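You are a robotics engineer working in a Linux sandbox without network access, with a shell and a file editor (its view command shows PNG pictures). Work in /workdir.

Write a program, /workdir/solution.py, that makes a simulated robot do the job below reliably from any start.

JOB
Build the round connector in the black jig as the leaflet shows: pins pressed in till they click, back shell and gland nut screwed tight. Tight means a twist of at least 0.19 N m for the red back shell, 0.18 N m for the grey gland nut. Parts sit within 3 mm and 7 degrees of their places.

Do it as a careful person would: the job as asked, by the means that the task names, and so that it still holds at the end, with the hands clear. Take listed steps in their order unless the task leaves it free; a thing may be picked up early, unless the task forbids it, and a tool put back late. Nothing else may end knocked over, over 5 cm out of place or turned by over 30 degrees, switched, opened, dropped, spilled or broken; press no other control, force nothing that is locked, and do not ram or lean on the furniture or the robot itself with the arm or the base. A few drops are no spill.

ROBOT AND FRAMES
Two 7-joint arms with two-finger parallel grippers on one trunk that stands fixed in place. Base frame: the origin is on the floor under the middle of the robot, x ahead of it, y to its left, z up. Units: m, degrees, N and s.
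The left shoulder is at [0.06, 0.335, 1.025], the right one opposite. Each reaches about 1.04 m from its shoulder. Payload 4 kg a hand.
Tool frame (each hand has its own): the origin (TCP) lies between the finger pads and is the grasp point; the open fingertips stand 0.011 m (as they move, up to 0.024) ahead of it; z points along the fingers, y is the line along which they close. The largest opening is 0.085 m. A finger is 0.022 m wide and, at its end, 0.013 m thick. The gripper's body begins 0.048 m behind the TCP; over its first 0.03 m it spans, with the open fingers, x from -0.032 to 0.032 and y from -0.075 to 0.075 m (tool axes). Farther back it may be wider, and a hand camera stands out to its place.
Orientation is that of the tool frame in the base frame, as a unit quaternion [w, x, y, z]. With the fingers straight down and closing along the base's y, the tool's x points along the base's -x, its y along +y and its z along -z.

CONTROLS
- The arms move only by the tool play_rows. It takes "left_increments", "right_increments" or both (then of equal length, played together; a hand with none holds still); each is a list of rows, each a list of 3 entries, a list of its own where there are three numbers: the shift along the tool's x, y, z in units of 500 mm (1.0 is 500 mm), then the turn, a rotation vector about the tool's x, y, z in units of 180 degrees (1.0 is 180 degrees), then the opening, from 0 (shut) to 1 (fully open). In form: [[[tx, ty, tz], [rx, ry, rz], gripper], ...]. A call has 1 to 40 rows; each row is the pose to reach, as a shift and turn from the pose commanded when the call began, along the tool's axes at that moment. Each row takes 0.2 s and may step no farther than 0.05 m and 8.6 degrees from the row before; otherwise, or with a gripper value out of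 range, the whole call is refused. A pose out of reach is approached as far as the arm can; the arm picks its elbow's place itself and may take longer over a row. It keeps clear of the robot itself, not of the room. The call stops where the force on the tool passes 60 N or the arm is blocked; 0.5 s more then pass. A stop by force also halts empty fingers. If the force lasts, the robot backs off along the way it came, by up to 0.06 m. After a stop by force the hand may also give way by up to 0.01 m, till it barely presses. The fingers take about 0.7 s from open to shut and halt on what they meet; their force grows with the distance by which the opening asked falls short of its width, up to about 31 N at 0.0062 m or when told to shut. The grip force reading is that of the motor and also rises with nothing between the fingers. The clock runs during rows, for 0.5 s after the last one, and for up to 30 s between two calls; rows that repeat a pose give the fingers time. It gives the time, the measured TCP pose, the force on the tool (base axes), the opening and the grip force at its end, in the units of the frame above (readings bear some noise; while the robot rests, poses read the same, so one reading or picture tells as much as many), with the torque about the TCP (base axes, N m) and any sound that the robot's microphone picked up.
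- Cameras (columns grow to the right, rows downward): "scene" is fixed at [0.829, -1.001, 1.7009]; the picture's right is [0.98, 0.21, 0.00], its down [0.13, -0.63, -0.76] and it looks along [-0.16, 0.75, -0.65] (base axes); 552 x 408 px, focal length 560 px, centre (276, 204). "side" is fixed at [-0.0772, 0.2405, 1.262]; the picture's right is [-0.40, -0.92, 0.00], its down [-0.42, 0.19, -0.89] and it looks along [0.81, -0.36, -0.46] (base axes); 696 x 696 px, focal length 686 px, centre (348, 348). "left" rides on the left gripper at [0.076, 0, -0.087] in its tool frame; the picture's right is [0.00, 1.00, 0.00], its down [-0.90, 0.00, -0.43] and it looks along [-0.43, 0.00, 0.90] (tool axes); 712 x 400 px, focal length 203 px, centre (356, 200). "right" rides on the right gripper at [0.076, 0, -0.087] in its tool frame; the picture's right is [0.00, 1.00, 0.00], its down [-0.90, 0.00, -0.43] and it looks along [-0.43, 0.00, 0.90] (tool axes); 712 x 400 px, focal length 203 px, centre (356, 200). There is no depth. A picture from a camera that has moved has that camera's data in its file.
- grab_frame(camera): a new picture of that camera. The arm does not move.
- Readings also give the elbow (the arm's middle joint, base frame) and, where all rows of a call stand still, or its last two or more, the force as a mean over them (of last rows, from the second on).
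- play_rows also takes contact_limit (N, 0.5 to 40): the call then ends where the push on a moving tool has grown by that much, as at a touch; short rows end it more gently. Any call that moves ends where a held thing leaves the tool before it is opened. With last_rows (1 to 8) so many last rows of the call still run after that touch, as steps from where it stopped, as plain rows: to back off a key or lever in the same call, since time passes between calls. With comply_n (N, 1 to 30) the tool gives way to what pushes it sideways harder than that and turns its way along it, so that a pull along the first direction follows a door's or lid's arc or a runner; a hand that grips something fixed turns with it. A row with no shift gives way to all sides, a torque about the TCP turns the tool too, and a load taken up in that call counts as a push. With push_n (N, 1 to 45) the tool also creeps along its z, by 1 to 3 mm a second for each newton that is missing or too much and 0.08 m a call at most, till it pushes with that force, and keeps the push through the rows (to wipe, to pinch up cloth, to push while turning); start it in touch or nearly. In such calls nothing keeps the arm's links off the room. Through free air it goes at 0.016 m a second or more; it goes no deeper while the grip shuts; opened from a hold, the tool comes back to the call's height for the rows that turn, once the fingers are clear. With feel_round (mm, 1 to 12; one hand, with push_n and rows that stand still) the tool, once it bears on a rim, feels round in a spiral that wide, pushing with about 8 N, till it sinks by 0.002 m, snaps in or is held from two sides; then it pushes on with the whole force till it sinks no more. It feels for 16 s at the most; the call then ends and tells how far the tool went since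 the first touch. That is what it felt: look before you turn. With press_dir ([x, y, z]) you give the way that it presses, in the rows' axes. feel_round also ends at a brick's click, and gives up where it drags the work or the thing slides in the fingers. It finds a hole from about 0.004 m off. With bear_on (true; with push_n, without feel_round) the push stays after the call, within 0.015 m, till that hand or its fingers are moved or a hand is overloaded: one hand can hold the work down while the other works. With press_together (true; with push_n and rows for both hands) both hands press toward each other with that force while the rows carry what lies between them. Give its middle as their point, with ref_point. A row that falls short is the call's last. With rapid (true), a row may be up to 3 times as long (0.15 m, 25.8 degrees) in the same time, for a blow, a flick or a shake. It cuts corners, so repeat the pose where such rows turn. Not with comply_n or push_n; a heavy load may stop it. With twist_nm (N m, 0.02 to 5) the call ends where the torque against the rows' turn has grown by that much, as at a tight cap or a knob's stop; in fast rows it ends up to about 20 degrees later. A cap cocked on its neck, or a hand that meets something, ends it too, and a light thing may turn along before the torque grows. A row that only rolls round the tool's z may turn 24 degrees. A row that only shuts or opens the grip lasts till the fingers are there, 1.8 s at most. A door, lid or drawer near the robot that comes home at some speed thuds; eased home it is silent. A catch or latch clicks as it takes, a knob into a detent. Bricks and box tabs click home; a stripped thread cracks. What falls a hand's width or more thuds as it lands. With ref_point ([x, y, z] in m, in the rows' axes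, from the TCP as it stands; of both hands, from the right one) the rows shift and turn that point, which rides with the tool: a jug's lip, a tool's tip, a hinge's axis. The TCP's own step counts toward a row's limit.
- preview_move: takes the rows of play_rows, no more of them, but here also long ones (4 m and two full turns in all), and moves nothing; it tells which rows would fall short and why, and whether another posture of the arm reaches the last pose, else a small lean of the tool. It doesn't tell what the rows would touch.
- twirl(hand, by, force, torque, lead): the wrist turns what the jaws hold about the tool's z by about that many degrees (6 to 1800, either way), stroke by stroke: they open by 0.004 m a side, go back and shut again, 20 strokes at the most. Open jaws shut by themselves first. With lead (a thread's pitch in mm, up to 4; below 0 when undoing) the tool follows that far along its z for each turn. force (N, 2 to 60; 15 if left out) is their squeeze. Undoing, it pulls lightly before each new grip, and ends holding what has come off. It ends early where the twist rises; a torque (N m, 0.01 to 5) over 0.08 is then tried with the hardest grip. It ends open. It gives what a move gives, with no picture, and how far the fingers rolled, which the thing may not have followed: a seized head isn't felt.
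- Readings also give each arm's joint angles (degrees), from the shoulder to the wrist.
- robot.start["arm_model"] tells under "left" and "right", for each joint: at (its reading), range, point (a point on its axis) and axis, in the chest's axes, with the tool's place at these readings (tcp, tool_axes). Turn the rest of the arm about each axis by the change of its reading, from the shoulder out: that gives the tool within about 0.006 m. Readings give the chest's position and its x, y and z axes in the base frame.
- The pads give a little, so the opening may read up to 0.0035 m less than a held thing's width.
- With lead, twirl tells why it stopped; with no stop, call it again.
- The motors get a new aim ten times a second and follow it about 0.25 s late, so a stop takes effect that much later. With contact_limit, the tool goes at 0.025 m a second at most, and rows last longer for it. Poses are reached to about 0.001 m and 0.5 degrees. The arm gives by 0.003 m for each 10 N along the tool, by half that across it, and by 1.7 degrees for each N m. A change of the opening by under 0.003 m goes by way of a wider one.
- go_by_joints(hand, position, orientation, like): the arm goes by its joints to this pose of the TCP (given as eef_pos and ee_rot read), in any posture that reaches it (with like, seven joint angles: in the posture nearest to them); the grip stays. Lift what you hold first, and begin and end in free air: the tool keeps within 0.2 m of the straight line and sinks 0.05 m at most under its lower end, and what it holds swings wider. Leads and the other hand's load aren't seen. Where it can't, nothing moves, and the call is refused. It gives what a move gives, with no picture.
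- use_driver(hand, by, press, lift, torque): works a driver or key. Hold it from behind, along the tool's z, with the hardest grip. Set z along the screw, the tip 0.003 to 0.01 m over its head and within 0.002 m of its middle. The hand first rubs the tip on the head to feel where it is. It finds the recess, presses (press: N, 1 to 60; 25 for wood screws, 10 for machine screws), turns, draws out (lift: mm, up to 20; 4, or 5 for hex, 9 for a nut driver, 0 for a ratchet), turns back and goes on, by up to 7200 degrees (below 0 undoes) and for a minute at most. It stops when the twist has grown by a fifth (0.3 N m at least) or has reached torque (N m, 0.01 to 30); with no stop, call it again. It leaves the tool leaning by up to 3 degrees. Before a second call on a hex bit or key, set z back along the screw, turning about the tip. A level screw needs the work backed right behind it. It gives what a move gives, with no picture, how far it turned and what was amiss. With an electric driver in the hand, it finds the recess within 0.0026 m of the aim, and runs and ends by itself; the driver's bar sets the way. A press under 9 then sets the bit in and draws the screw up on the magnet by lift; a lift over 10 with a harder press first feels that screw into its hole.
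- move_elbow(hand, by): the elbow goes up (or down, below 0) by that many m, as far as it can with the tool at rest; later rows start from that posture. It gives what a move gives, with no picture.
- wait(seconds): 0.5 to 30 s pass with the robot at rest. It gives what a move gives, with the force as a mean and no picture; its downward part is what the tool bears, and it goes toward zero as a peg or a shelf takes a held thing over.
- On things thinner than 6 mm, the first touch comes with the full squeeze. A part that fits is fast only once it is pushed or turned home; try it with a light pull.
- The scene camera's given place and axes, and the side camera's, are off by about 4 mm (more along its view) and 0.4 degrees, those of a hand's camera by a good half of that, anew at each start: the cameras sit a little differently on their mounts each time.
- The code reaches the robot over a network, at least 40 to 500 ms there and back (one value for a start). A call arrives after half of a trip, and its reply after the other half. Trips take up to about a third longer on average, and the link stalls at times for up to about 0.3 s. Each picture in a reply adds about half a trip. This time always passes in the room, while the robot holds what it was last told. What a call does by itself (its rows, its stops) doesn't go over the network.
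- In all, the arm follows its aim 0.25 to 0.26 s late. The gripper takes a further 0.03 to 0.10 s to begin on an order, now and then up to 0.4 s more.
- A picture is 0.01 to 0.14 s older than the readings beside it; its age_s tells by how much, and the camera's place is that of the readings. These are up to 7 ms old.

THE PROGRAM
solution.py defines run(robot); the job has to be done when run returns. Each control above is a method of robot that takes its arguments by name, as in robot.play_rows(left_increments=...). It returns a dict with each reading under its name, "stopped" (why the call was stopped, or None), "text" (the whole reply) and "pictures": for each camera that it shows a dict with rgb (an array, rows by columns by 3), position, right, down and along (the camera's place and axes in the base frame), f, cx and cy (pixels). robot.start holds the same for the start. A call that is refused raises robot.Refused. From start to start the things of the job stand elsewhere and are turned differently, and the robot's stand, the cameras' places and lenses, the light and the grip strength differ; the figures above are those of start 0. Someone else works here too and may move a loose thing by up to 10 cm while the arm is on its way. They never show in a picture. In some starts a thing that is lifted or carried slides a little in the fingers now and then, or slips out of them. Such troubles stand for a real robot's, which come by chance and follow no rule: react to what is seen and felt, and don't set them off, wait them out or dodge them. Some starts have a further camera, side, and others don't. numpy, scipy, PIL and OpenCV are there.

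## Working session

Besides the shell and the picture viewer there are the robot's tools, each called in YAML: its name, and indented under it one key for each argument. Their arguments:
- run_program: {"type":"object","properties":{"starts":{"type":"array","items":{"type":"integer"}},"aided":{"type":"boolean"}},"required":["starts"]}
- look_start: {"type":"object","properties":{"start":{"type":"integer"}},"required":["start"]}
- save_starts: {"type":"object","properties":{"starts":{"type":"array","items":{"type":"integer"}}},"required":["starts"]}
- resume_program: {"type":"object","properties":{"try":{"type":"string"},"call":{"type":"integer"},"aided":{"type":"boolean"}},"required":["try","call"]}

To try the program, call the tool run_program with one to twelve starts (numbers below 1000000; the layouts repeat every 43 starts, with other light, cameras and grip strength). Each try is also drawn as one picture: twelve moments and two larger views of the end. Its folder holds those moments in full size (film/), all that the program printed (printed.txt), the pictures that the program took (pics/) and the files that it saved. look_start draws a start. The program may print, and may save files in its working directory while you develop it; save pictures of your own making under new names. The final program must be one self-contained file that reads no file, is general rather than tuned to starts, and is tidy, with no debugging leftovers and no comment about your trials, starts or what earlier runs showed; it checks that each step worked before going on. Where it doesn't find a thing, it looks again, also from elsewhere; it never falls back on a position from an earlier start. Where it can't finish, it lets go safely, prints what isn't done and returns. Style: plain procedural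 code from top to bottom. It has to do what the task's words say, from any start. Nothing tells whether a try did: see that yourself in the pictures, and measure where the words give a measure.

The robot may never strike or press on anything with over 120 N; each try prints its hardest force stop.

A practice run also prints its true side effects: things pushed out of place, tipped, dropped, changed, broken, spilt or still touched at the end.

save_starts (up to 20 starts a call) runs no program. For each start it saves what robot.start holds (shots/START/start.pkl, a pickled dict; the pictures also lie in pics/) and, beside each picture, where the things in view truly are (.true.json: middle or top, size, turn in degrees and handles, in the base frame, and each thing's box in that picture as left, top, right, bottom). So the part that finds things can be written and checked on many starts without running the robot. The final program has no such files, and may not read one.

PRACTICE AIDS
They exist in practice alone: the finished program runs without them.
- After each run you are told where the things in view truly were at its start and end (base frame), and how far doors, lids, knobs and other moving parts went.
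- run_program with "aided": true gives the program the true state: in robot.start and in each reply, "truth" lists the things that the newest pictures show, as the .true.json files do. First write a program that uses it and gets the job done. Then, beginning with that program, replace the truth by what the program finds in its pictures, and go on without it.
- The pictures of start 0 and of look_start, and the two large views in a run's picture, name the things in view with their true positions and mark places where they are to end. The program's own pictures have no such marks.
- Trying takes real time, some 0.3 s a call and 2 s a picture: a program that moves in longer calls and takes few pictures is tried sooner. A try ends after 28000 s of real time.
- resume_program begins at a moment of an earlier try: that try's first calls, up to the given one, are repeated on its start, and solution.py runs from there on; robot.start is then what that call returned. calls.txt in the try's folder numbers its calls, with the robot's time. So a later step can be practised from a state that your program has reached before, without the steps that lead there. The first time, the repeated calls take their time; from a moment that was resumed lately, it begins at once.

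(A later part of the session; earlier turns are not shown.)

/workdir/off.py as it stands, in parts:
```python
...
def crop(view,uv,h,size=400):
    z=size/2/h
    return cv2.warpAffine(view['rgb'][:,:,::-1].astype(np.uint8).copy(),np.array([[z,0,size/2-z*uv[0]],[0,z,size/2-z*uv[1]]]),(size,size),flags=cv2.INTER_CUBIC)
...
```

run_program:
  starts: [40,41,42,3126,3129,3133,3130,3098,3104,3107,3110,3119]
  aided: false

```text
start 40: the program ran to its end; ended at 1003 s after 437 calls; force stops 0; side effects: none; picture: runs/044_start40/film.png
truly, at the start (base frame, m): flanged shell middle [0.609, -0.019, 0.759], turned -16.0 degrees; orange insert middle [0.471, 0.322, 0.753], turned 160.0 degrees; white pin spacer middle [0.706, -0.058, 0.746], turned 12.0 degrees; black rubber seal middle [0.734, -0.148, 0.751], turned -114.0 degrees; yellow clamp ring middle [0.763, 0.093, 0.746], turned 27.0 degrees; green earth pin middle [0.47, 0.162, 0.777], turned -53.0 degrees; brass pin middle [0.429, 0.216, 0.778], turned -53.0 degrees; brass pin middle [0.449, 0.189, 0.778], turned -53.0 degrees; brass pin middle [0.49, 0.135, 0.778], turned -53.0 degrees; brass pin middle [0.511, 0.108, 0.778], turned -53.0 degrees; red back shell middle [0.853, -0.043, 0.778], turned 9.0 degrees; grey gland nut middle [0.821, -0.156, 0.753], turned -36.0 degrees; pin rack middle [0.47, 0.162, 0.765], turned -53.0 degrees; leaflet middle [0.763, 0.321, 0.873], turned -44.0 degrees
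truly, at the end (base frame, m): flanged shell middle [0.644, 0.078, 0.763], turned -44.0 degrees; orange insert middle [0.645, 0.079, 0.783], turned -44.0 degrees; white pin spacer middle [0.644, 0.077, 0.802], turned 28.0 degrees; black rubber seal middle [0.644, 0.078, 0.845], turned -129.0 degrees; yellow clamp ring middle [0.643, 0.078, 0.852], turned 11.0 degrees; green earth pin middle [0.654, 0.088, 0.783], turned -96.0 degrees; brass pin middle [0.657, 0.072, 0.785], turned -48.0 degrees; brass pin middle [0.642, 0.064, 0.785], turned -119.0 degrees; brass pin middle [0.63, 0.075, 0.785], turned -47.0 degrees; brass pin middle [0.637, 0.091, 0.785], turned -45.0 degrees; red back shell middle [0.644, 0.078, 0.808], turned -20.0 degrees; grey gland nut middle [0.644, 0.078, 0.849], turned -105.0 degrees; door lever middle [0.573, 0.801, 1.021], turned to -0.0 degrees (shut 0.0, open 40.0); door middle [0.369, 1.006, 0.999], turned to 0.0 degrees (shut 0.0, open 100.0)
truly, parts that move: door lever turns from 0 (shut) to 40 (open) degrees: -0 at the start, -0 to -0 on the way, -0 at the end; door turns from 0 (shut) to 100 (open) degrees: 0 at the start, 0 to 0 on the way, 0 at the end
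The connector is built.

start 41: the program ran to its end; ended at 1069 s after 390 calls; force stops 0; side effects: none; picture: runs/044_start41/film.png
truly, at the start (base frame, m): flanged shell middle [0.487, 0.086, 0.759], turned -46.0 degrees; orange insert middle [0.434, 0.146, 0.753], turned -115.0 degrees; white pin spacer middle [0.621, -0.125, 0.746], turned 87.0 degrees; black rubber seal middle [0.715, 0.043, 0.751], turned -175.0 degrees; yellow clamp ring middle [0.537, -0.054, 0.746], turned -36.0 degrees; green earth pin middle [0.496, 0.26, 0.777], turned -38.0 degrees; brass pin middle [0.442, 0.302, 0.778], turned -38.0 degrees; brass pin middle [0.469, 0.281, 0.778], turned -38.0 degrees; brass pin middle [0.523, 0.239, 0.778], turned -38.0 degrees; brass pin middle [0.55, 0.219, 0.778], turned -38.0 degrees; red back shell middle [0.706, -0.075, 0.778], turned -107.0 degrees; grey gland nut middle [0.817, -0.087, 0.753], turned -54.0 degrees; pin rack middle [0.496, 0.26, 0.765], turned -38.0 degrees; door lever middle [0.538, 0.766, 1.021], turned to -0.0 degrees (shut 0.0, open 40.0)
truly, at the end (base frame, m): flanged shell middle [0.608, 0.042, 0.763], turned -44.0 degrees; orange insert middle [0.609, 0.044, 0.783], turned -46.0 degrees; white pin spacer middle [0.609, 0.043, 0.802], turned 98.0 degrees; black rubber seal middle [0.609, 0.043, 0.845], turned -175.0 degrees; yellow clamp ring middle [0.609, 0.043, 0.852], turned -15.0 degrees; green earth pin middle [0.619, 0.053, 0.783], turned 7.0 degrees; brass pin middle [0.621, 0.036, 0.785], turned -43.0 degrees; brass pin middle [0.606, 0.028, 0.785], turned -68.0 degrees; brass pin middle [0.594, 0.041, 0.785], turned -52.0 degrees; brass pin middle [0.602, 0.056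, 0.785], turned -62.0 degrees; red back shell middle [0.608, 0.042, 0.808], turned -167.0 degrees; grey gland nut middle [0.608, 0.042, 0.849], turned -115.0 degrees; door lever middle [0.538, 0.766, 1.021], turned to -0.0 degrees (shut 0.0, open 40.0); door middle [0.334, 0.97, 0.999], turned to 0.0 degrees (shut 0.0, open 100.0)
truly, parts that move: door lever turns from 0 (shut) to 40 (open) degrees: -0 at the start, -0 to -0 on the way, -0 at the end; door turns from 0 (shut) to 100 (open) degrees: 0 at the start, 0 to 0 on the way, 0 at the end
Trying again: the arm was stopped on its way: stopped in row 9 (left hand): the held thing left the tool; the commanded pose is now the measured one
The connector is built.

start 42: the program ran to its end; ended at 839 s after 346 calls; force stops 0; side effects: none; picture: runs/044_start42/film.png
truly, at the start (base frame, m): flanged shell middle [0.577, -0.131, 0.759], turned -109.0 degrees; orange insert middle [0.475, 0.091, 0.753], turned 132.0 degrees; white pin spacer middle [0.639, -0.202, 0.746], turned 9.0 degrees; black rubber seal middle [0.571, 0.145, 0.751], turned -91.0 degrees; yellow clamp ring middle [0.713, -0.316, 0.746], turned 94.0 degrees; green earth pin middle [0.466, 0.227, 0.777], turned -66.0 degrees; brass pin middle [0.439, 0.29, 0.778], turned -66.0 degrees; brass pin middle [0.453, 0.259, 0.778], turned -66.0 degrees; brass pin middle [0.48, 0.196, 0.778], turned -66.0 degrees; brass pin middle [0.493, 0.165, 0.778], turned -66.0 degrees; red back shell middle [0.709, -0.098, 0.778], turned 88.0 degrees; grey gland nut middle [0.857, -0.177, 0.753], turned 144.0 degrees; pin rack middle [0.466, 0.227, 0.765], turned -66.0 degrees; door lever middle [0.502, 0.731, 1.021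], turned to -0.0 degrees (shut 0.0, open 40.0)
truly, at the end (base frame, m): flanged shell middle [0.573, 0.007, 0.763], turned -44.0 degrees; orange insert middle [0.574, 0.008, 0.783], turned -45.0 degrees; white pin spacer middle [0.573, 0.007, 0.802], turned 27.0 degrees; black rubber seal middle [0.572, 0.007, 0.845], turned -106.0 degrees; yellow clamp ring middle [0.573, 0.007, 0.852], turned 127.0 degrees; green earth pin middle [0.583, 0.017, 0.783], turned -98.0 degrees; brass pin middle [0.586, 0.0, 0.785], turned -148.0 degrees; brass pin middle [0.571, -0.007, 0.785], turned -69.0 degrees; brass pin middle [0.559, 0.005, 0.785], turned -100.0 degrees; brass pin middle [0.566, 0.02, 0.785], turned -83.0 degrees; red back shell middle [0.573, 0.007, 0.808], turned 104.0 degrees; grey gland nut middle [0.573, 0.007, 0.849], turned 134.0 degrees; door lever middle [0.502, 0.731, 1.021], turned to -0.0 degrees (shut 0.0, open 40.0); door middle [0.298, 0.935, 0.999], turned to 0.0 degrees (shut 0.0, open 100.0)
truly, parts that move: door lever turns from 0 (shut) to 40 (open) degrees: -0 at the start, -0 to -0 on the way, -0 at the end; door turns from 0 (shut) to 100 (open) degrees: 0 at the start, 0 to 0 on the way, 0 at the end
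The connector is built.

start 3126: the program ran to its end; ended at 908 s after 356 calls; force stops 0; side effects: none; picture: runs/044_start3126/film.png
truly, at the start (base frame, m): flanged shell middle [0.577, 0.1, 0.759], turned -79.0 degrees; orange insert middle [0.431, 0.185, 0.753], turned 52.0 degrees; white pin spacer middle [0.827, 0.041, 0.746], turned -24.0 degrees; black rubber seal middle [0.727, 0.143, 0.751], turned 55.0 degrees; yellow clamp ring middle [0.797, -0.051, 0.746], turned -94.0 degrees; green earth pin middle [0.602, 0.24, 0.777], turned -56.0 degrees; brass pin middle [0.564, 0.296, 0.778], turned -56.0 degrees; brass pin middle [0.583, 0.268, 0.778], turned -56.0 degrees; brass pin middle [0.621, 0.212, 0.778], turned -56.0 degrees; brass pin middle [0.64, 0.184, 0.778], turned -56.0 degrees; red back shell middle [0.702, -0.087, 0.778], turned -44.0 degrees; grey gland nut middle [0.815, -0.159, 0.753], turned 62.0 degrees; pin rack middle [0.602, 0.24, 0.765], turned -56.0 degrees
truly, at the end (base frame, m): flanged shell middle [0.679, 0.042, 0.763], turned -44.0 degrees; orange insert middle [0.68, 0.043, 0.783], turned -44.0 degrees; white pin spacer middle [0.679, 0.042, 0.802], turned 28.0 degrees; black rubber seal middle [0.679, 0.042, 0.845], turned 55.0 degrees; yellow clamp ring middle [0.679, 0.042, 0.852], turned -110.0 degrees; green earth pin middle [0.689, 0.053, 0.783], turned -102.0 degrees; brass pin middle [0.692, 0.036, 0.785], turned -59.0 degrees; brass pin middle [0.677, 0.028, 0.785], turned -78.0 degrees; brass pin middle [0.665, 0.04, 0.785], turned -71.0 degrees; brass pin middle [0.672, 0.055, 0.785], turned -57.0 degrees; red back shell middle [0.679, 0.042, 0.808], turned -28.0 degrees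; grey gland nut middle [0.679, 0.042, 0.849], turned -1.0 degrees; door lever middle [0.609, 0.766, 1.021], turned to -0.0 degrees (shut 0.0, open 40.0); door middle [0.404, 0.97, 0.999], turned to 0.0 degrees (shut 0.0, open 100.0)
truly, parts that move: door lever turns from 0 (shut) to 40 (open) degrees: -0 at the start, -0 to -0 on the way, -0 at the end; door turns from 0 (shut) to 100 (open) degrees: 0 at the start, 0 to 0 on the way, 0 at the end
The connector is built.

start 3129: the program ran to its end; ended at 828 s after 318 calls; force stops 0; side effects: none; picture: runs/044_start3129/film.png
truly, at the start (base frame, m): flanged shell middle [0.565, -0.062, 0.759], turned -58.0 degrees; orange insert middle [0.467, 0.037, 0.753], turned 82.0 degrees; white pin spacer middle [0.451, -0.102, 0.746], turned 111.0 degrees; black rubber seal middle [0.849, -0.219, 0.751], turned -144.0 degrees; yellow clamp ring middle [0.768, -0.072, 0.746], turned -30.0 degrees; green earth pin middle [0.633, 0.01, 0.777], turned -33.0 degrees; brass pin middle [0.575, 0.047, 0.778], turned -33.0 degrees; brass pin middle [0.604, 0.028, 0.778], turned -33.0 degrees; brass pin middle [0.661, -0.008, 0.778], turned -33.0 degrees; brass pin middle [0.69, -0.027, 0.778], turned -33.0 degrees; red back shell middle [0.72, -0.273, 0.778], turned -144.0 degrees; grey gland nut middle [0.754, -0.139, 0.753], turned 126.0 degrees; pin rack middle [0.633, 0.01, 0.765], turned -33.0 degrees; leaflet middle [0.867, 0.052, 0.873], turned -44.0 degrees
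truly, at the end (base frame, m): flanged shell middle [0.643, -0.134, 0.763], turned -44.0 degrees; orange insert middle [0.645, -0.133, 0.783], turned -43.0 degrees; white pin spacer middle [0.643, -0.133, 0.802], turned 99.0 degrees; black rubber seal middle [0.644, -0.134, 0.845], turned -116.0 degrees; yellow clamp ring middle [0.644, -0.134, 0.852], turned -46.0 degrees; green earth pin middle [0.654, -0.123, 0.783], turned -7.0 degrees; brass pin middle [0.657, -0.14, 0.785], turned -30.0 degrees; brass pin middle [0.642, -0.148, 0.785], turned 28.0 degrees; brass pin middle [0.629, -0.137, 0.785], turned -32.0 degrees; brass pin middle [0.637, -0.121, 0.785], turned -61.0 degrees; red back shell middle [0.643, -0.134, 0.808], turned -124.0 degrees; grey gland nut middle [0.643, -0.134, 0.849], turned 105.0 degrees; door middle [0.369, 0.793, 0.999], turned to 0.0 degrees (shut 0.0, open 100.0)
truly, parts that move: door turns from 0 (shut) to 100 (open) degrees: 0 at the start, 0 to 0 on the way, 0 at the end
The connector is built.

start 3133: the program ran to its end; ended at 1126 s after 438 calls; force stops 0; side effects: none; picture: runs/044_start3133/film.png
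truly, at the start (base frame, m): flanged shell middle [0.614, -0.124, 0.759], turned 145.0 degrees; orange insert middle [0.385, 0.008, 0.753], turned 151.0 degrees; white pin spacer middle [0.456, -0.026, 0.746], turned 106.0 degrees; black rubber seal middle [0.745, -0.074, 0.751], turned 169.0 degrees; yellow clamp ring middle [0.747, -0.222, 0.746], turned -95.0 degrees; green earth pin middle [0.454, 0.197, 0.777], turned -80.0 degrees; brass pin middle [0.443, 0.264, 0.778], turned -80.0 degrees; brass pin middle [0.448, 0.231, 0.778], turned -80.0 degrees; brass pin middle [0.46, 0.164, 0.778], turned -80.0 degrees; brass pin middle [0.465, 0.13, 0.778], turned -80.0 degrees; red back shell middle [0.695, -0.013, 0.778], turned 147.0 degrees; grey gland nut middle [0.708, -0.145, 0.753], turned 59.0 degrees; pin rack middle [0.454, 0.197, 0.765], turned -80.0 degrees; leaflet middle [0.755, 0.198, 0.873], turned -37.0 degrees
truly, at the end (base frame, m): flanged shell middle [0.573, 0.007, 0.763], turned -44.0 degrees; orange insert middle [0.574, 0.008, 0.783], turned -47.0 degrees; white pin spacer middle [0.573, 0.007, 0.802], turned 97.0 degrees; black rubber seal middle [0.573, 0.007, 0.845], turned 177.0 degrees; yellow clamp ring middle [0.573, 0.007, 0.852], turned -63.0 degrees; green earth pin middle [0.584, 0.017, 0.783], turned -100.0 degrees; brass pin middle [0.586, 0.0, 0.785], turned -55.0 degrees; brass pin middle [0.57, -0.007, 0.785], turned -69.0 degrees; brass pin middle [0.559, 0.005, 0.785], turned -102.0 degrees; brass pin middle [0.567, 0.02, 0.785], turned -86.0 degrees; red back shell middle [0.573, 0.007, 0.808], turned -123.0 degrees; grey gland nut middle [0.573, 0.007, 0.849], turned 54.0 degrees; door lever middle [0.503,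 0.731, 1.021], turned to -0.0 degrees (shut 0.0, open 40.0); door middle [0.298, 0.935, 0.999], turned to 0.0 degrees (shut 0.0, open 100.0)
truly, parts that move: door lever turns from 0 (shut) to 40 (open) degrees: -0 at the start, -0 to -0 on the way, -0 at the end; door turns from 0 (shut) to 100 (open) degrees: 0 at the start, 0 to 0 on the way, 0 at the end
Trying again: the arm was stopped on its way: stopped in row 11 (right hand): the held thing left the tool; the commanded pose is now the measured one
The connector is built.

start 3130: the program ran to its end; ended at 793 s after 304 calls; force stops 0; side effects: none; picture: runs/044_start3130/film.png
truly, at the start (base frame, m): flanged shell middle [0.433, 0.248, 0.759], turned 150.0 degrees; orange insert middle [0.3, 0.065, 0.753], turned 116.0 degrees; white pin spacer middle [0.706, -0.191, 0.746], turned 26.0 degrees; black rubber seal middle [0.644, -0.156, 0.751], turned 143.0 degrees; yellow clamp ring middle [0.644, 0.022, 0.746], turned -131.0 degrees; green earth pin middle [0.486, 0.098, 0.777], turned -37.0 degrees; brass pin middle [0.431, 0.138, 0.778], turned -37.0 degrees; brass pin middle [0.458, 0.118, 0.778], turned -37.0 degrees; brass pin middle [0.513, 0.077, 0.778], turned -37.0 degrees; brass pin middle [0.54, 0.057, 0.778], turned -37.0 degrees; red back shell middle [0.429, -0.007, 0.778], turned 77.0 degrees; grey gland nut middle [0.763, -0.263, 0.753], turned -165.0 degrees; door lever middle [0.503, 0.66, 1.021], turned to -0.0 degrees (shut 0.0, open 40.0); leaflet middle [0.731, 0.152, 0.873], turned -40.0 degrees; pin rack middle [0.486, 0.098, 0.765], turned -37.0 degrees
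truly, at the end (base frame, m): flanged shell middle [0.573, -0.064, 0.763], turned -44.0 degrees; orange insert middle [0.574, -0.062, 0.783], turned -43.0 degrees; white pin spacer middle [0.573, -0.063, 0.802], turned 29.0 degrees; black rubber seal middle [0.572, -0.063, 0.845], turned 174.0 degrees; yellow clamp ring middle [0.573, -0.063, 0.852], turned -122.0 degrees; green earth pin middle [0.583, -0.053, 0.783], turned 13.0 degrees; brass pin middle [0.586, -0.069, 0.785], turned -55.0 degrees; brass pin middle [0.571, -0.078, 0.785], turned -69.0 degrees; brass pin middle [0.558, -0.066, 0.785], turned -58.0 degrees; brass pin middle [0.566, -0.051, 0.785], turned -41.0 degrees; red back shell middle [0.573, -0.064, 0.808], turned 64.0 degrees; grey gland nut middle [0.573, -0.064, 0.849], turned -173.0 degrees; door lever middle [0.503, 0.66, 1.021], turned to -0.0 degrees (shut 0.0, open 40.0); door middle [0.298, 0.864, 0.999], turned to 0.0 degrees (shut 0.0, open 100.0)
truly, parts that move: door lever turns from 0 (shut) to 40 (open) degrees: -0 at the start, -0 to -0 on the way, -0 at the end; door turns from 0 (shut) to 100 (open) degrees: 0 at the start, 0 to 0 on the way, 0 at the end
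The connector is built.

start 3098: the program ran to its end; ended at 969 s after 366 calls; force stops 0; side effects: none; picture: runs/044_start3098/film.png
truly, at the start (base frame, m): flanged shell middle [0.673, -0.025, 0.759], turned -69.0 degrees; orange insert middle [0.431, 0.377, 0.753], turned -141.0 degrees; white pin spacer middle [0.839, 0.067, 0.746], turned 40.0 degrees; black rubber seal middle [0.704, 0.141, 0.751], turned -63.0 degrees; yellow clamp ring middle [0.512, 0.13, 0.746], turned 1.0 degrees; green earth pin middle [0.421, 0.219, 0.777], turned -11.0 degrees; brass pin middle [0.354, 0.232, 0.778], turned -11.0 degrees; brass pin middle [0.387, 0.225, 0.778], turned -11.0 degrees; brass pin middle [0.454, 0.212, 0.778], turned -11.0 degrees; brass pin middle [0.487, 0.205, 0.778], turned -11.0 degrees; red back shell middle [0.796, -0.033, 0.778], turned 34.0 degrees; grey gland nut middle [0.898, 0.109, 0.753], turned -96.0 degrees; pin rack middle [0.421, 0.219, 0.765], turned -11.0 degrees; leaflet middle [0.717, 0.323, 0.873], turned -48.0 degrees
truly, at the end (base frame, m): flanged shell middle [0.608, 0.113, 0.763], turned -44.0 degrees; orange insert middle [0.609, 0.115, 0.783], turned -45.0 degrees; white pin spacer middle [0.608, 0.113, 0.802], turned 27.0 degrees; black rubber seal middle [0.608, 0.113, 0.845], turned -63.0 degrees; yellow clamp ring middle [0.609, 0.113, 0.852], turned 1.0 degrees; green earth pin middle [0.619, 0.124, 0.783], turned 5.0 degrees; brass pin middle [0.621, 0.107, 0.785], turned -9.0 degrees; brass pin middle [0.606, 0.099, 0.785], turned 43.0 degrees; brass pin middle [0.594, 0.111, 0.785], turned -29.0 degrees; brass pin middle [0.602, 0.126, 0.785], turned -26.0 degrees; red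 back shell middle [0.608, 0.113, 0.808], turned 21.0 degrees; grey gland nut middle [0.608, 0.113, 0.849], turned -77.0 degrees; door lever middle [0.538, 0.837, 1.021], turned to -0.0 degrees (shut 0.0, open 40.0)
truly, parts that move: door lever turns from 0 (shut) to 40 (open) degrees: -0 at the start, -0 to -0 on the way, -0 at the end
The connector is built.

start 3104: the program ran to its end; ended at 876 s after 325 calls; force stops 0; side effects: none; picture: runs/044_start3104/film.png
truly, at the start (base frame, m): flanged shell middle [0.295, -0.272, 0.759], turned 18.0 degrees; orange insert middle [0.332, -0.117, 0.753], turned -167.0 degrees; white pin spacer middle [0.274, -0.384, 0.746], turned -161.0 degrees; black rubber seal middle [0.43, -0.527, 0.751], turned 146.0 degrees; yellow clamp ring middle [0.493, -0.44, 0.746], turned 61.0 degrees; green earth pin middle [0.476, -0.163, 0.777], turned -89.0 degrees; brass pin middle [0.475, -0.095, 0.778], turned -89.0 degrees; brass pin middle [0.475, -0.129, 0.778], turned -89.0 degrees; brass pin middle [0.476, -0.197, 0.778], turned -89.0 degrees; brass pin middle [0.477, -0.231, 0.778], turned -89.0 degrees; red back shell middle [0.482, -0.599, 0.778], turned -37.0 degrees; grey gland nut middle [0.308, -0.535, 0.753], turned 160.0 degrees; pin rack middle [0.476, -0.163, 0.765], turned -89.0 degrees; leaflet middle [0.694, -0.268, 0.873], turned -97.0 degrees
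truly, at the end (base frame, m): flanged shell middle [0.41, -0.35, 0.763], turned -90.0 degrees; orange insert middle [0.411, -0.35, 0.783], turned -90.0 degrees; white pin spacer middle [0.41, -0.351, 0.802], turned -161.0 degrees; black rubber seal middle [0.41, -0.35, 0.845], turned 179.0 degrees; yellow clamp ring middle [0.41, -0.35, 0.852], turned 76.0 degrees; green earth pin middle [0.424, -0.35, 0.783], turned -145.0 degrees; brass pin middle [0.414, -0.364, 0.785], turned -115.0 degrees; brass pin middle [0.398, -0.359, 0.785], turned -111.0 degrees; brass pin middle [0.398, -0.342, 0.785], turned -118.0 degrees; brass pin middle [0.414, -0.336, 0.785], turned -101.0 degrees; red back shell middle [0.41, -0.35, 0.808], turned -7.0 degrees; grey gland nut middle [0.41, -0.35, 0.849], turned 176.0 degrees
The connector is built.

start 3107: the program ran to its end; ended at 802 s after 316 calls; force stops 0; side effects: none; picture: runs/044_start3107/film.png
truly, at the start (base frame, m): flanged shell middle [0.399, 0.05, 0.759], turned 138.0 degrees; orange insert middle [0.359, 0.19, 0.753], turned 118.0 degrees; white pin spacer middle [0.45, -0.027, 0.746], turned -114.0 degrees; black rubber seal middle [0.677, -0.004, 0.751], turned 78.0 degrees; yellow clamp ring middle [0.688, -0.094, 0.746], turned -23.0 degrees; green earth pin middle [0.512, 0.181, 0.777], turned -34.0 degrees; brass pin middle [0.456, 0.219, 0.778], turned -34.0 degrees; brass pin middle [0.484, 0.2, 0.778], turned -34.0 degrees; brass pin middle [0.54, 0.161, 0.778], turned -34.0 degrees; brass pin middle [0.568, 0.142, 0.778], turned -34.0 degrees; red back shell middle [0.793, -0.089, 0.778], turned -114.0 degrees; grey gland nut middle [0.578, -0.131, 0.753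], turned -112.0 degrees; pin rack middle [0.512, 0.181, 0.765], turned -34.0 degrees; leaflet middle [0.773, 0.173, 0.873], turned -49.0 degrees
truly, at the end (base frame, m): flanged shell middle [0.573, 0.007, 0.763], turned -44.0 degrees; orange insert middle [0.574, 0.009, 0.783], turned -45.0 degrees; white pin spacer middle [0.573, 0.007, 0.802], turned -115.0 degrees; black rubber seal middle [0.573, 0.007, 0.845], turned 82.0 degrees; yellow clamp ring middle [0.572, 0.008, 0.852], turned -5.0 degrees; green earth pin middle [0.583, 0.018, 0.783], turned -14.0 degrees; brass pin middle [0.586, 0.001, 0.785], turned 3.0 degrees; brass pin middle [0.57, -0.007, 0.785], turned -73.0 degrees; brass pin middle [0.558, 0.005, 0.785], turned -31.0 degrees; brass pin middle [0.566, 0.02, 0.785], turned -46.0 degrees; red back shell middle [0.573, 0.007, 0.808], turned -82.0 degrees; grey gland nut middle [0.573, 0.007, 0.849], turned -121.0 degrees; door lever middle [0.503, 0.731, 1.021], turned to -0.0 degrees (shut 0.0, open 40.0); door middle [0.298, 0.935, 0.999], turned to 0.0 degrees (shut 0.0, open 100.0)
truly, parts that move: door lever turns from 0 (shut) to 40 (open) degrees: -0 at the start, -0 to -0 on the way, -0 at the end; door turns from 0 (shut) to 100 (open) degrees: 0 at the start, 0 to 0 on the way, 0 at the end
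The connector is built.

start 3110: the program ran to its end; ended at 862 s after 313 calls; force stops 0; side effects: none; picture: runs/044_start3110/film.png
truly, at the start (base frame, m): flanged shell middle [0.308, 0.039, 0.759], turned 12.0 degrees; orange insert middle [0.319, 0.152, 0.753], turned -155.0 degrees; white pin spacer middle [0.501, -0.045, 0.746], turned -89.0 degrees; black rubber seal middle [0.469, -0.268, 0.751], turned 95.0 degrees; yellow clamp ring middle [0.352, -0.251, 0.746], turned -166.0 degrees; green earth pin middle [0.468, 0.197, 0.777], turned -56.0 degrees; brass pin middle [0.431, 0.254, 0.778], turned -56.0 degrees; brass pin middle [0.449, 0.225, 0.778], turned -56.0 degrees; brass pin middle [0.487, 0.169, 0.778], turned -56.0 degrees; brass pin middle [0.506, 0.14, 0.778], turned -56.0 degrees; red back shell middle [0.376, -0.105, 0.778], turned -116.0 degrees; grey gland nut middle [0.41, -0.241, 0.753], turned 80.0 degrees; pin rack middle [0.468, 0.197, 0.765], turned -56.0 degrees; leaflet middle [0.696, 0.028, 0.873], turned -91.0 degrees
truly, at the end (base frame, m): flanged shell middle [0.41, 0.05, 0.763], turned -89.0 degrees; orange insert middle [0.411, 0.05, 0.783], turned -90.0 degrees; white pin spacer middle [0.41, 0.05, 0.802], turned -90.0 degrees; black rubber seal middle [0.41, 0.049, 0.845], turned 109.0 degrees; yellow clamp ring middle [0.41, 0.05, 0.852], turned -134.0 degrees; green earth pin middle [0.424, 0.05, 0.783], turned -26.0 degrees; brass pin middle [0.414, 0.036, 0.785], turned -100.0 degrees; brass pin middle [0.398, 0.041, 0.785], turned 0.0 degrees; brass pin middle [0.398, 0.058, 0.785], turned -67.0 degrees; brass pin middle [0.414, 0.064, 0.785], turned -72.0 degrees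; red back shell middle [0.41, 0.05, 0.808], turned -100.0 degrees; grey gland nut middle [0.41, 0.05, 0.849], turned 74.0 degrees; orange top plate middle [0.474, -0.58, 0.758], turned -90.0 degrees; black stripper plate middle [0.55, -0.58, 0.756], turned -90.0 degrees; plate rest middle [0.55, -0.58, 0.746], turned -90.0 degrees
The connector is built.

start 3119: the program ran to its end; ended at 892 s after 325 calls; force stops 0; side effects: none; picture: runs/044_start3119/film.png
truly, at the start (base frame, m): flanged shell middle [0.421, 0.061, 0.759], turned -137.0 degrees; orange insert middle [0.584, -0.157, 0.753], turned -30.0 degrees; white pin spacer middle [0.933, -0.186, 0.746], turned -130.0 degrees; black rubber seal middle [0.785, -0.178, 0.751], turned 141.0 degrees; yellow clamp ring middle [0.717, -0.129, 0.746], turned 154.0 degrees; green earth pin middle [0.521, 0.099, 0.777], turned -61.0 degrees; brass pin middle [0.488, 0.159, 0.778], turned -61.0 degrees; brass pin middle [0.504, 0.129, 0.778], turned -61.0 degrees; brass pin middle [0.537, 0.07, 0.778], turned -61.0 degrees; brass pin middle [0.554, 0.04, 0.778], turned -61.0 degrees; red back shell middle [0.636, -0.304, 0.778], turned -13.0 degrees; grey gland nut middle [0.664, -0.205, 0.753], turned 170.0 degrees; pin rack middle [0.521, 0.099, 0.765], turned -61.0 degrees; leaflet middle [0.769, 0.093, 0.873], turned -43.0 degrees; door lever middle [0.503, 0.66, 1.021], turned to -0.0 degrees (shut 0.0, open 40.0)
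truly, at the end (base frame, m): flanged shell middle [0.573, -0.063, 0.763], turned -44.0 degrees; orange insert middle [0.574, -0.062, 0.783], turned -45.0 degrees; white pin spacer middle [0.573, -0.063, 0.802], turned -44.0 degrees; black rubber seal middle [0.573, -0.063, 0.845], turned 170.0 degrees; yellow clamp ring middle [0.573, -0.063, 0.852], turned 169.0 degrees; green earth pin middle [0.583, -0.053, 0.783], turned -91.0 degrees; brass pin middle [0.586, -0.07, 0.785], turned -79.0 degrees; brass pin middle [0.571, -0.078, 0.785], turned -68.0 degrees; brass pin middle [0.558, -0.066, 0.785], turned -79.0 degrees; brass pin middle [0.566, -0.05, 0.785], turned -63.0 degrees; red back shell middle [0.573, -0.063, 0.808], turned 3.0 degrees; grey gland nut middle [0.573, -0.063, 0.849], turned 159.0 degrees; door lever middle [0.503, 0.66, 1.021], turned to -0.0 degrees (shut 0.0, open 40.0); door middle [0.298, 0.864, 0.999], turned to 0.0 degrees (shut 0.0, open 100.0)
truly, parts that move: door lever turns from 0 (shut) to 40 (open) degrees: -0 at the start, -0 to -0 on the way, -0 at the end; door turns from 0 (shut) to 100 (open) degrees: 0 at the start, 0 to 0 on the way, 0 at the end
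The connector is built.
```

```bash
cd /workdir && cp solution.py tmp/clean_044.py && cat odd.sh && ls runs/044_start40 && head -5 runs/044_start40/calls.txt | cut -c1-300 && for d in runs/044_*; do echo "$d clicks=$(grep -c -i click $d/calls.txt) twirls=$(grep -c twirl $d/calls.txt) left=$(grep -c 'left the tool' $d/calls.txt) thud=$(grep -c -i thud $d/calls.txt) crack=$(grep -c -i crack $d/calls.txt)"; done
```

```text
#!/bin/bash
for d in runs/$1_*; do echo "=== $d $(tail -1 $d/printed.txt | sed 's/=*//')"; grep "Trying\|UNWOUND\|FOUND\|feel_round\|preview\|\] fallen\|set_down\|thud\|Traceback\|'pop\|crack\|DROP\|pick_fallen\|PUSHED\|No view\|Stopped\|parked" $d/printed.txt | sed -e "s/; the commanded pose is now the measured one//; s/stopped in row [0-9]* ([a-z]* hand): //; s/{'stopped': //" | cut -c1-${2:-150}; done
calls.txt
film
film.png
pics
printed.txt
solution.py
1 23.1 s play_rows
2 26.8 s play_rows
3 26.9 s grab_frame
4 33.8 s play_rows
5 33.9 s grab_frame
runs/044_start3098 clicks=0 twirls=6 left=0 thud=0 crack=0
runs/044_start3104 clicks=0 twirls=6 left=0 thud=0 crack=0
runs/044_start3107 clicks=0 twirls=6 left=0 thud=0 crack=0
runs/044_start3110 clicks=0 twirls=6 left=0 thud=0 crack=0
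runs/044_start3119 clicks=0 twirls=6 left=0 thud=0 crack=0
runs/044_start3126 clicks=0 twirls=6 left=0 thud=0 crack=0
runs/044_start3129 clicks=0 twirls=6 left=0 thud=0 crack=0
runs/044_start3130 clicks=0 twirls=6 left=0 thud=0 crack=0
runs/044_start3133 clicks=0 twirls=6 left=0 thud=0 crack=0
runs/044_start40 clicks=0 twirls=6 left=0 thud=0 crack=0
runs/044_start41 clicks=0 twirls=6 left=0 thud=0 crack=0
runs/044_start42 clicks=0 twirls=6 left=0 thud=0 crack=0
```

View /workdir/runs/044_start41/film.png

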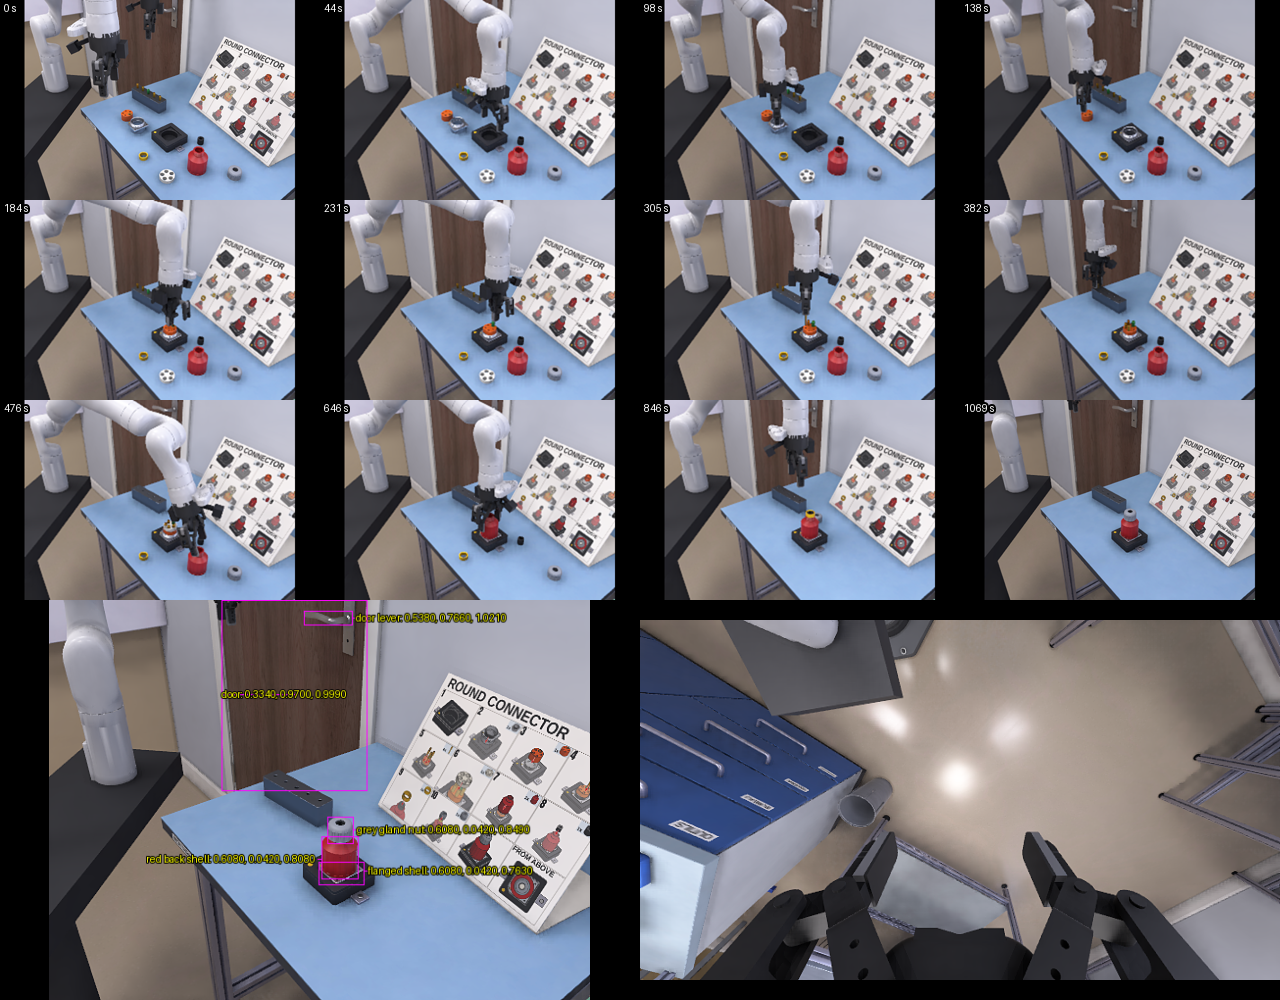

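```bash
cd /workdir && cat src/i_job.py
```

```text
# ---------------------------------------------------------------- the job

ORDER = ("shell", "insert", *RACKED, "spacer", "back", "seal", "ring", "nut")
SEATED = (0.0007, 0.0007, 0.0005, 0.5, 0.5, 2.0)


def approach(name, sought):
    """Bring a hand over a standing part, looking and choosing afresh until it is right. None if the part is gone."""
    hand = None
    for attempt in range(5):
        hand, T, fetch = choose_grasp(name, hand)
        ready = shifted(T, ready_height(name) * UP)
        if attempt and hand == S["busy"] and close_to(tool(hand), ready, 0.03, 50 if attempt > 1 else 20):
            return hand, T, fetch
        use(hand)
        S["opening"][hand] = max(GRIPS[kind_of(name)][0] + SPARE, 0.05)
        travel(hand, ready)
        view = snap(hand)
        seen = look_for(name, view)
        notice_moves(view)
        if seen and name in RACKED and name not in S["handled"]:
            follow_rack(name)
        if not (seen or sought):
            return None
    raise Trouble("no steady sight of the %s" % name)


def take(name):
    """Get the part into the building hand, from wherever it is."""
    sought = False
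    for _ in range(6):
        if stands(name):
            grasp = approach(name, sought)
            sought = not grasp
        elif tilt_of(S["things"][name]) < 12:
            hand, T, fetch = choose_grasp(name)
            use(hand)
            S["opening"][hand] = GRIPS[kind_of(name)][0] + SPARE
            travel(hand, shifted(T, ready_height(name) * UP))
            grasp = hand, T, name not in RACKED
        elif name in RACKED and pick_fallen_pin(name):
            return
        else:
            turn_over(name)
            grasp = None
        if not grasp:
            search(name)
            continue
        hand, T, fetch = grasp
        reach_for(hand, name, T, GRIPS[kind_of(name)][0] + SPARE)
        grip(hand, name, GRIPS[kind_of(name)][0])
        look_at_held()
        if not fetch:
            return
        set_down(hand, name, np.eye(4))
        S["things"][name] = upright(np.r_[S["things"][name][:2, 3], S["bench"]], heading(S["things"][name]))
    raise Trouble("the %s could not be taken" % name)


def line_up(hand, name):
    """Carry the held part to just above its seat. Returns the tool's pose with the part seated."""
    above = (ENTRY[kind_of(name)] + 0.0025) * UP
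    for attempt in range(3):
        T = best_place(hand, name, S["held"]["pose"], tool(hand))[1]
        if T is None:
            raise Trouble("the %s cannot be turned to its seat" % name)
        if attempt == 2 or attempt and close_to(tool(hand), shifted(T, above + 0.012 * UP), 0.02, 8):
            break
        travel(hand, shifted(T, above + 0.012 * UP))
        look_at_held()
    glide(hand, [shifted(T, above + 0.004 * UP)], stride=0.01, rest=1)
    settle(hand, shifted(T, above + 0.004 * UP), 0.0005, S["held"]["pose"][:3, 3])
    return T


def push_down(hand, **options):
    stay(hand, 6, press_dir=(-UP @ tool(hand)[:3, :3]).tolist(), **options)


def sink(hand, T, beyond):
    """Let the held part down to T or that far beyond, pushing lightly past whatever it only grazes."""
    for _ in range(3):
        lower(hand, shifted(T, -beyond * UP), 5)
        caught = tool(hand)[2, 3]
        if caught > T[2, 3] + 0.0015:
            push_down(hand, push_n=8)
        check_grip()
        if not T[2, 3] + 0.0015 < tool(hand)[2, 3] < caught - 0.002:
            return


def set_in(hand, name):
    """Lower the held part into its seat, feeling for the opening if it catches on a rim."""
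    kind = kind_of(name)
    for attempt in range(3):
        T = line_up(hand, name)
        short = THREAD.get(kind, 0)
        if name in RACKED:
            short = seat_of(name)[2, 3] + height_of(kind) + 0.002 - lowest_corner(T, S["held"]["width"])
        T = shifted(T, short * UP)
        sink(hand, T, 0 if name in RACKED else 0.006)
        if tool(hand)[2, 3] > T[2, 3] + 0.005:
            push_down(hand, push_n=10, feel_round=4 + attempt)
            check_grip()
        if tool(hand)[2, 3] < T[2, 3] + 0.005 and apart(tool(hand), T) < 0.007:
            return
        rise(hand, T[2, 3] - short + ENTRY[kind] + 0.012 - tool(hand)[2, 3])
    raise Trouble("the %s does not go into its seat" % name)


def press_home(hand, name):
    """Press a part down with the fingertips until it is at its height; a pin is to click."""
    for force in (8, 16, 25):
        T = touch_top(hand, name, 0.018)
        stay(hand, 5, push_n=force)
        proud = tool(hand)[2, 3] - T[2, 3]
        rise(hand, 0.018 - proud)
        if abs(proud) < 0.002 and (name not in RACKED or "snap" in S["heard"] or force == 25):
            return
        if proud < -0.003:
            break
    raise Trouble("the %s does not press home" % name)


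def screw_down(hand, name):
    """Turn a part that stands on its thread until it holds the twist."""
    for _ in range(5):
        reply = ask("twirl", hand=hand, by=1440, lead=PITCH[name], torque=TWIST)
        S["opening"][hand] = min(reply[hand + "_width"], FULL_OPENING)
        if "torque asked" in (reply["stopped"] or "") and float(reply["fingers rolled"]) < 20:
            return
    raise Trouble("the %s does not come tight" % name)


def check_seated(hand, name):
    """Look at a part in its seat, if need be from several sides, and keep its measured pose."""
    kind, seat = kind_of(name), seat_of(name)
    spread = SEATED[:5] + (SEATED[5] if kind in PERIOD else 0.01,)
    for attempt in range(2):
        views = look_round(hand, carry(seat, height_of(kind) * UP)) if attempt else [snap(hand)]
        pose, quality = fit(kind, seat, views, spread, covers=covers(name, seat), reaches=(3, 2, 1.5, 1.5))
        if (quality > 0.35 and abs(pose[2, 3] - seat[2, 3]) < 0.002 and colour_share(name, pose, views) > 0.35
                and top_up(name, pose, views)):
            S["things"][name] = upright(np.r_[pose[:2, 3], seat[2, 3]], heading(pose))
            return
    raise Trouble("the %s does not sit right" % name)


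def build(name):
    """Bring a part into its seat, make it fast and check it."""
    hand, kind = S["builder"], kind_of(name)
    if not in_seat(name):
        take(name)
        S["heard"] = ""
        set_in(hand, name)
        if name not in THREAD:
            top = (tool(hand) @ S["held"]["pose"])[2, 3] + height_of(kind)
            let_go(hand, top - lowest_corner(tool(hand), 0) + 0.004)
    else:
        use(hand)
        T = direct_grasp(name, S["things"][name])[1]
        if T is None:
            raise Trouble("the %s is out of reach" % name)
        S["opening"][hand] = GRIPS[kind][0] + SPARE
        travel(hand, shifted(T, ready_height(name) * UP))
        if name in THREAD:
            reach_for(hand, name, T, GRIPS[kind][0] + SPARE)
    S["held"], S["things"][name] = None, seat_of(name)
    if kind in PRESSED:
        press_home(hand, name)
    if name in THREAD:
        screw_down(hand, name)
    if name not in RACKED:
        S["opening"][hand] = max(GRIPS[kind][0] + SPARE, 0.05)
        rise(hand, headroom(name, tool(hand)) + 0.025)
        check_seated(hand, name)


def build_with_care(name):
    """Build a part in. After a mishap find it again and start over."""
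    S["tried"], missed = [], 0
    for attempt in range(10):
        try:
            if attempt:
                search(name)
            build(name)
            S["built"].append(name)
            return
        except Trouble as trouble:
            missed += isinstance(trouble, Lost)
            if missed == 2:
                raise
            print("Trying again:", trouble)
            make_safe()
    raise Trouble("the %s could not be fitted" % name)


def choose_builder():
    def cost(hand):
        seat = S["things"]["jig"][:3, 3]
        spans = [np.linalg.norm(p + WRIST * UP - shoulder(hand)) for p in (seat + 0.06 * UP, seat + 0.18 * UP)]
        spans += [np.linalg.norm(S["things"][name][:3, 3] + (WRIST + 0.1) * UP - shoulder(hand)) for name in RACKED]
        loose = [np.linalg.norm(S["things"][name][:3, 3] + (WRIST + 0.05) * UP - shoulder(hand)) for name in LOOSE]
        beyond = np.maximum(0, np.abs(np.array(spans + loose) - 0.5) - 0.19)
        return beyond @ ([400] * 2 + [40] * 5 + [10] * 7) + 0.1 * spans[0]
    return min(HANDS, key=cost)


def begin(robot):
    S.update(robot=robot, now=robot.start, things={}, built=[], handled=[], calibrated=[], tried=[],
             held=None, busy=None, heard="", opening={hand: FULL_OPENING for hand in HANDS},
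             offsets={hand: [] for hand in HANDS}, mount={hand: np.zeros(6) for hand in HANDS})
    views = [make_view(camera, picture, robot.start) for camera, picture in robot.start["pictures"].items()]
    S["bench"] = bench_height(views)
    for attempt in range(3):
        survey(views)
        hand = S["builder"] = choose_builder()
        close = calibrate(hand)
        if hand in S["calibrated"]:
            return survey(views + close)
        del S["things"]["jig"]
        views += [look_from(hand, S["outline"][0][:3, 3], side * (60 + 30 * attempt), 0.3) for side in (-1, 1)]
    raise Trouble("the jig was not found")


def run(robot):
    try:
        begin(robot)
        for name in ORDER:
            build_with_care(name)
        print("The connector is built.")
    except (Trouble, ArithmeticError, LookupError, TypeError, ValueError, cv2.error) as trouble:
        print("Stopped:", trouble)
        print("Not fitted:", ", ".join(name for name in ORDER if name not in S["built"]))
    try:
        if S["busy"]:
            make_safe()
            park(S["busy"])
    except Trouble as trouble:
        print("The hand could not be parked:", trouble)
```

```bash
cd /workdir && python - <<'E'
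from PIL import Image, ImageDraw
import glob
ds=sorted(glob.glob('runs/044_*'))
W=Image.new('RGB',(4*400,3*296))
for i,d in enumerate(ds):
    im=Image.open(d+'/film.png').convert('RGB').crop((49,600,590,1000)).resize((400,296),Image.LANCZOS)
    ImageDraw.Draw(im).text((4,4),d.split('_')[-1],fill=(255,255,0))
    W.paste(im,((i%4)*400,(i//4)*296))
W.save('tmp/ends_044.png')
E
for d in runs/044_*; do cmp $d/solution.py solution.py; done; echo same
```

```text
same
```

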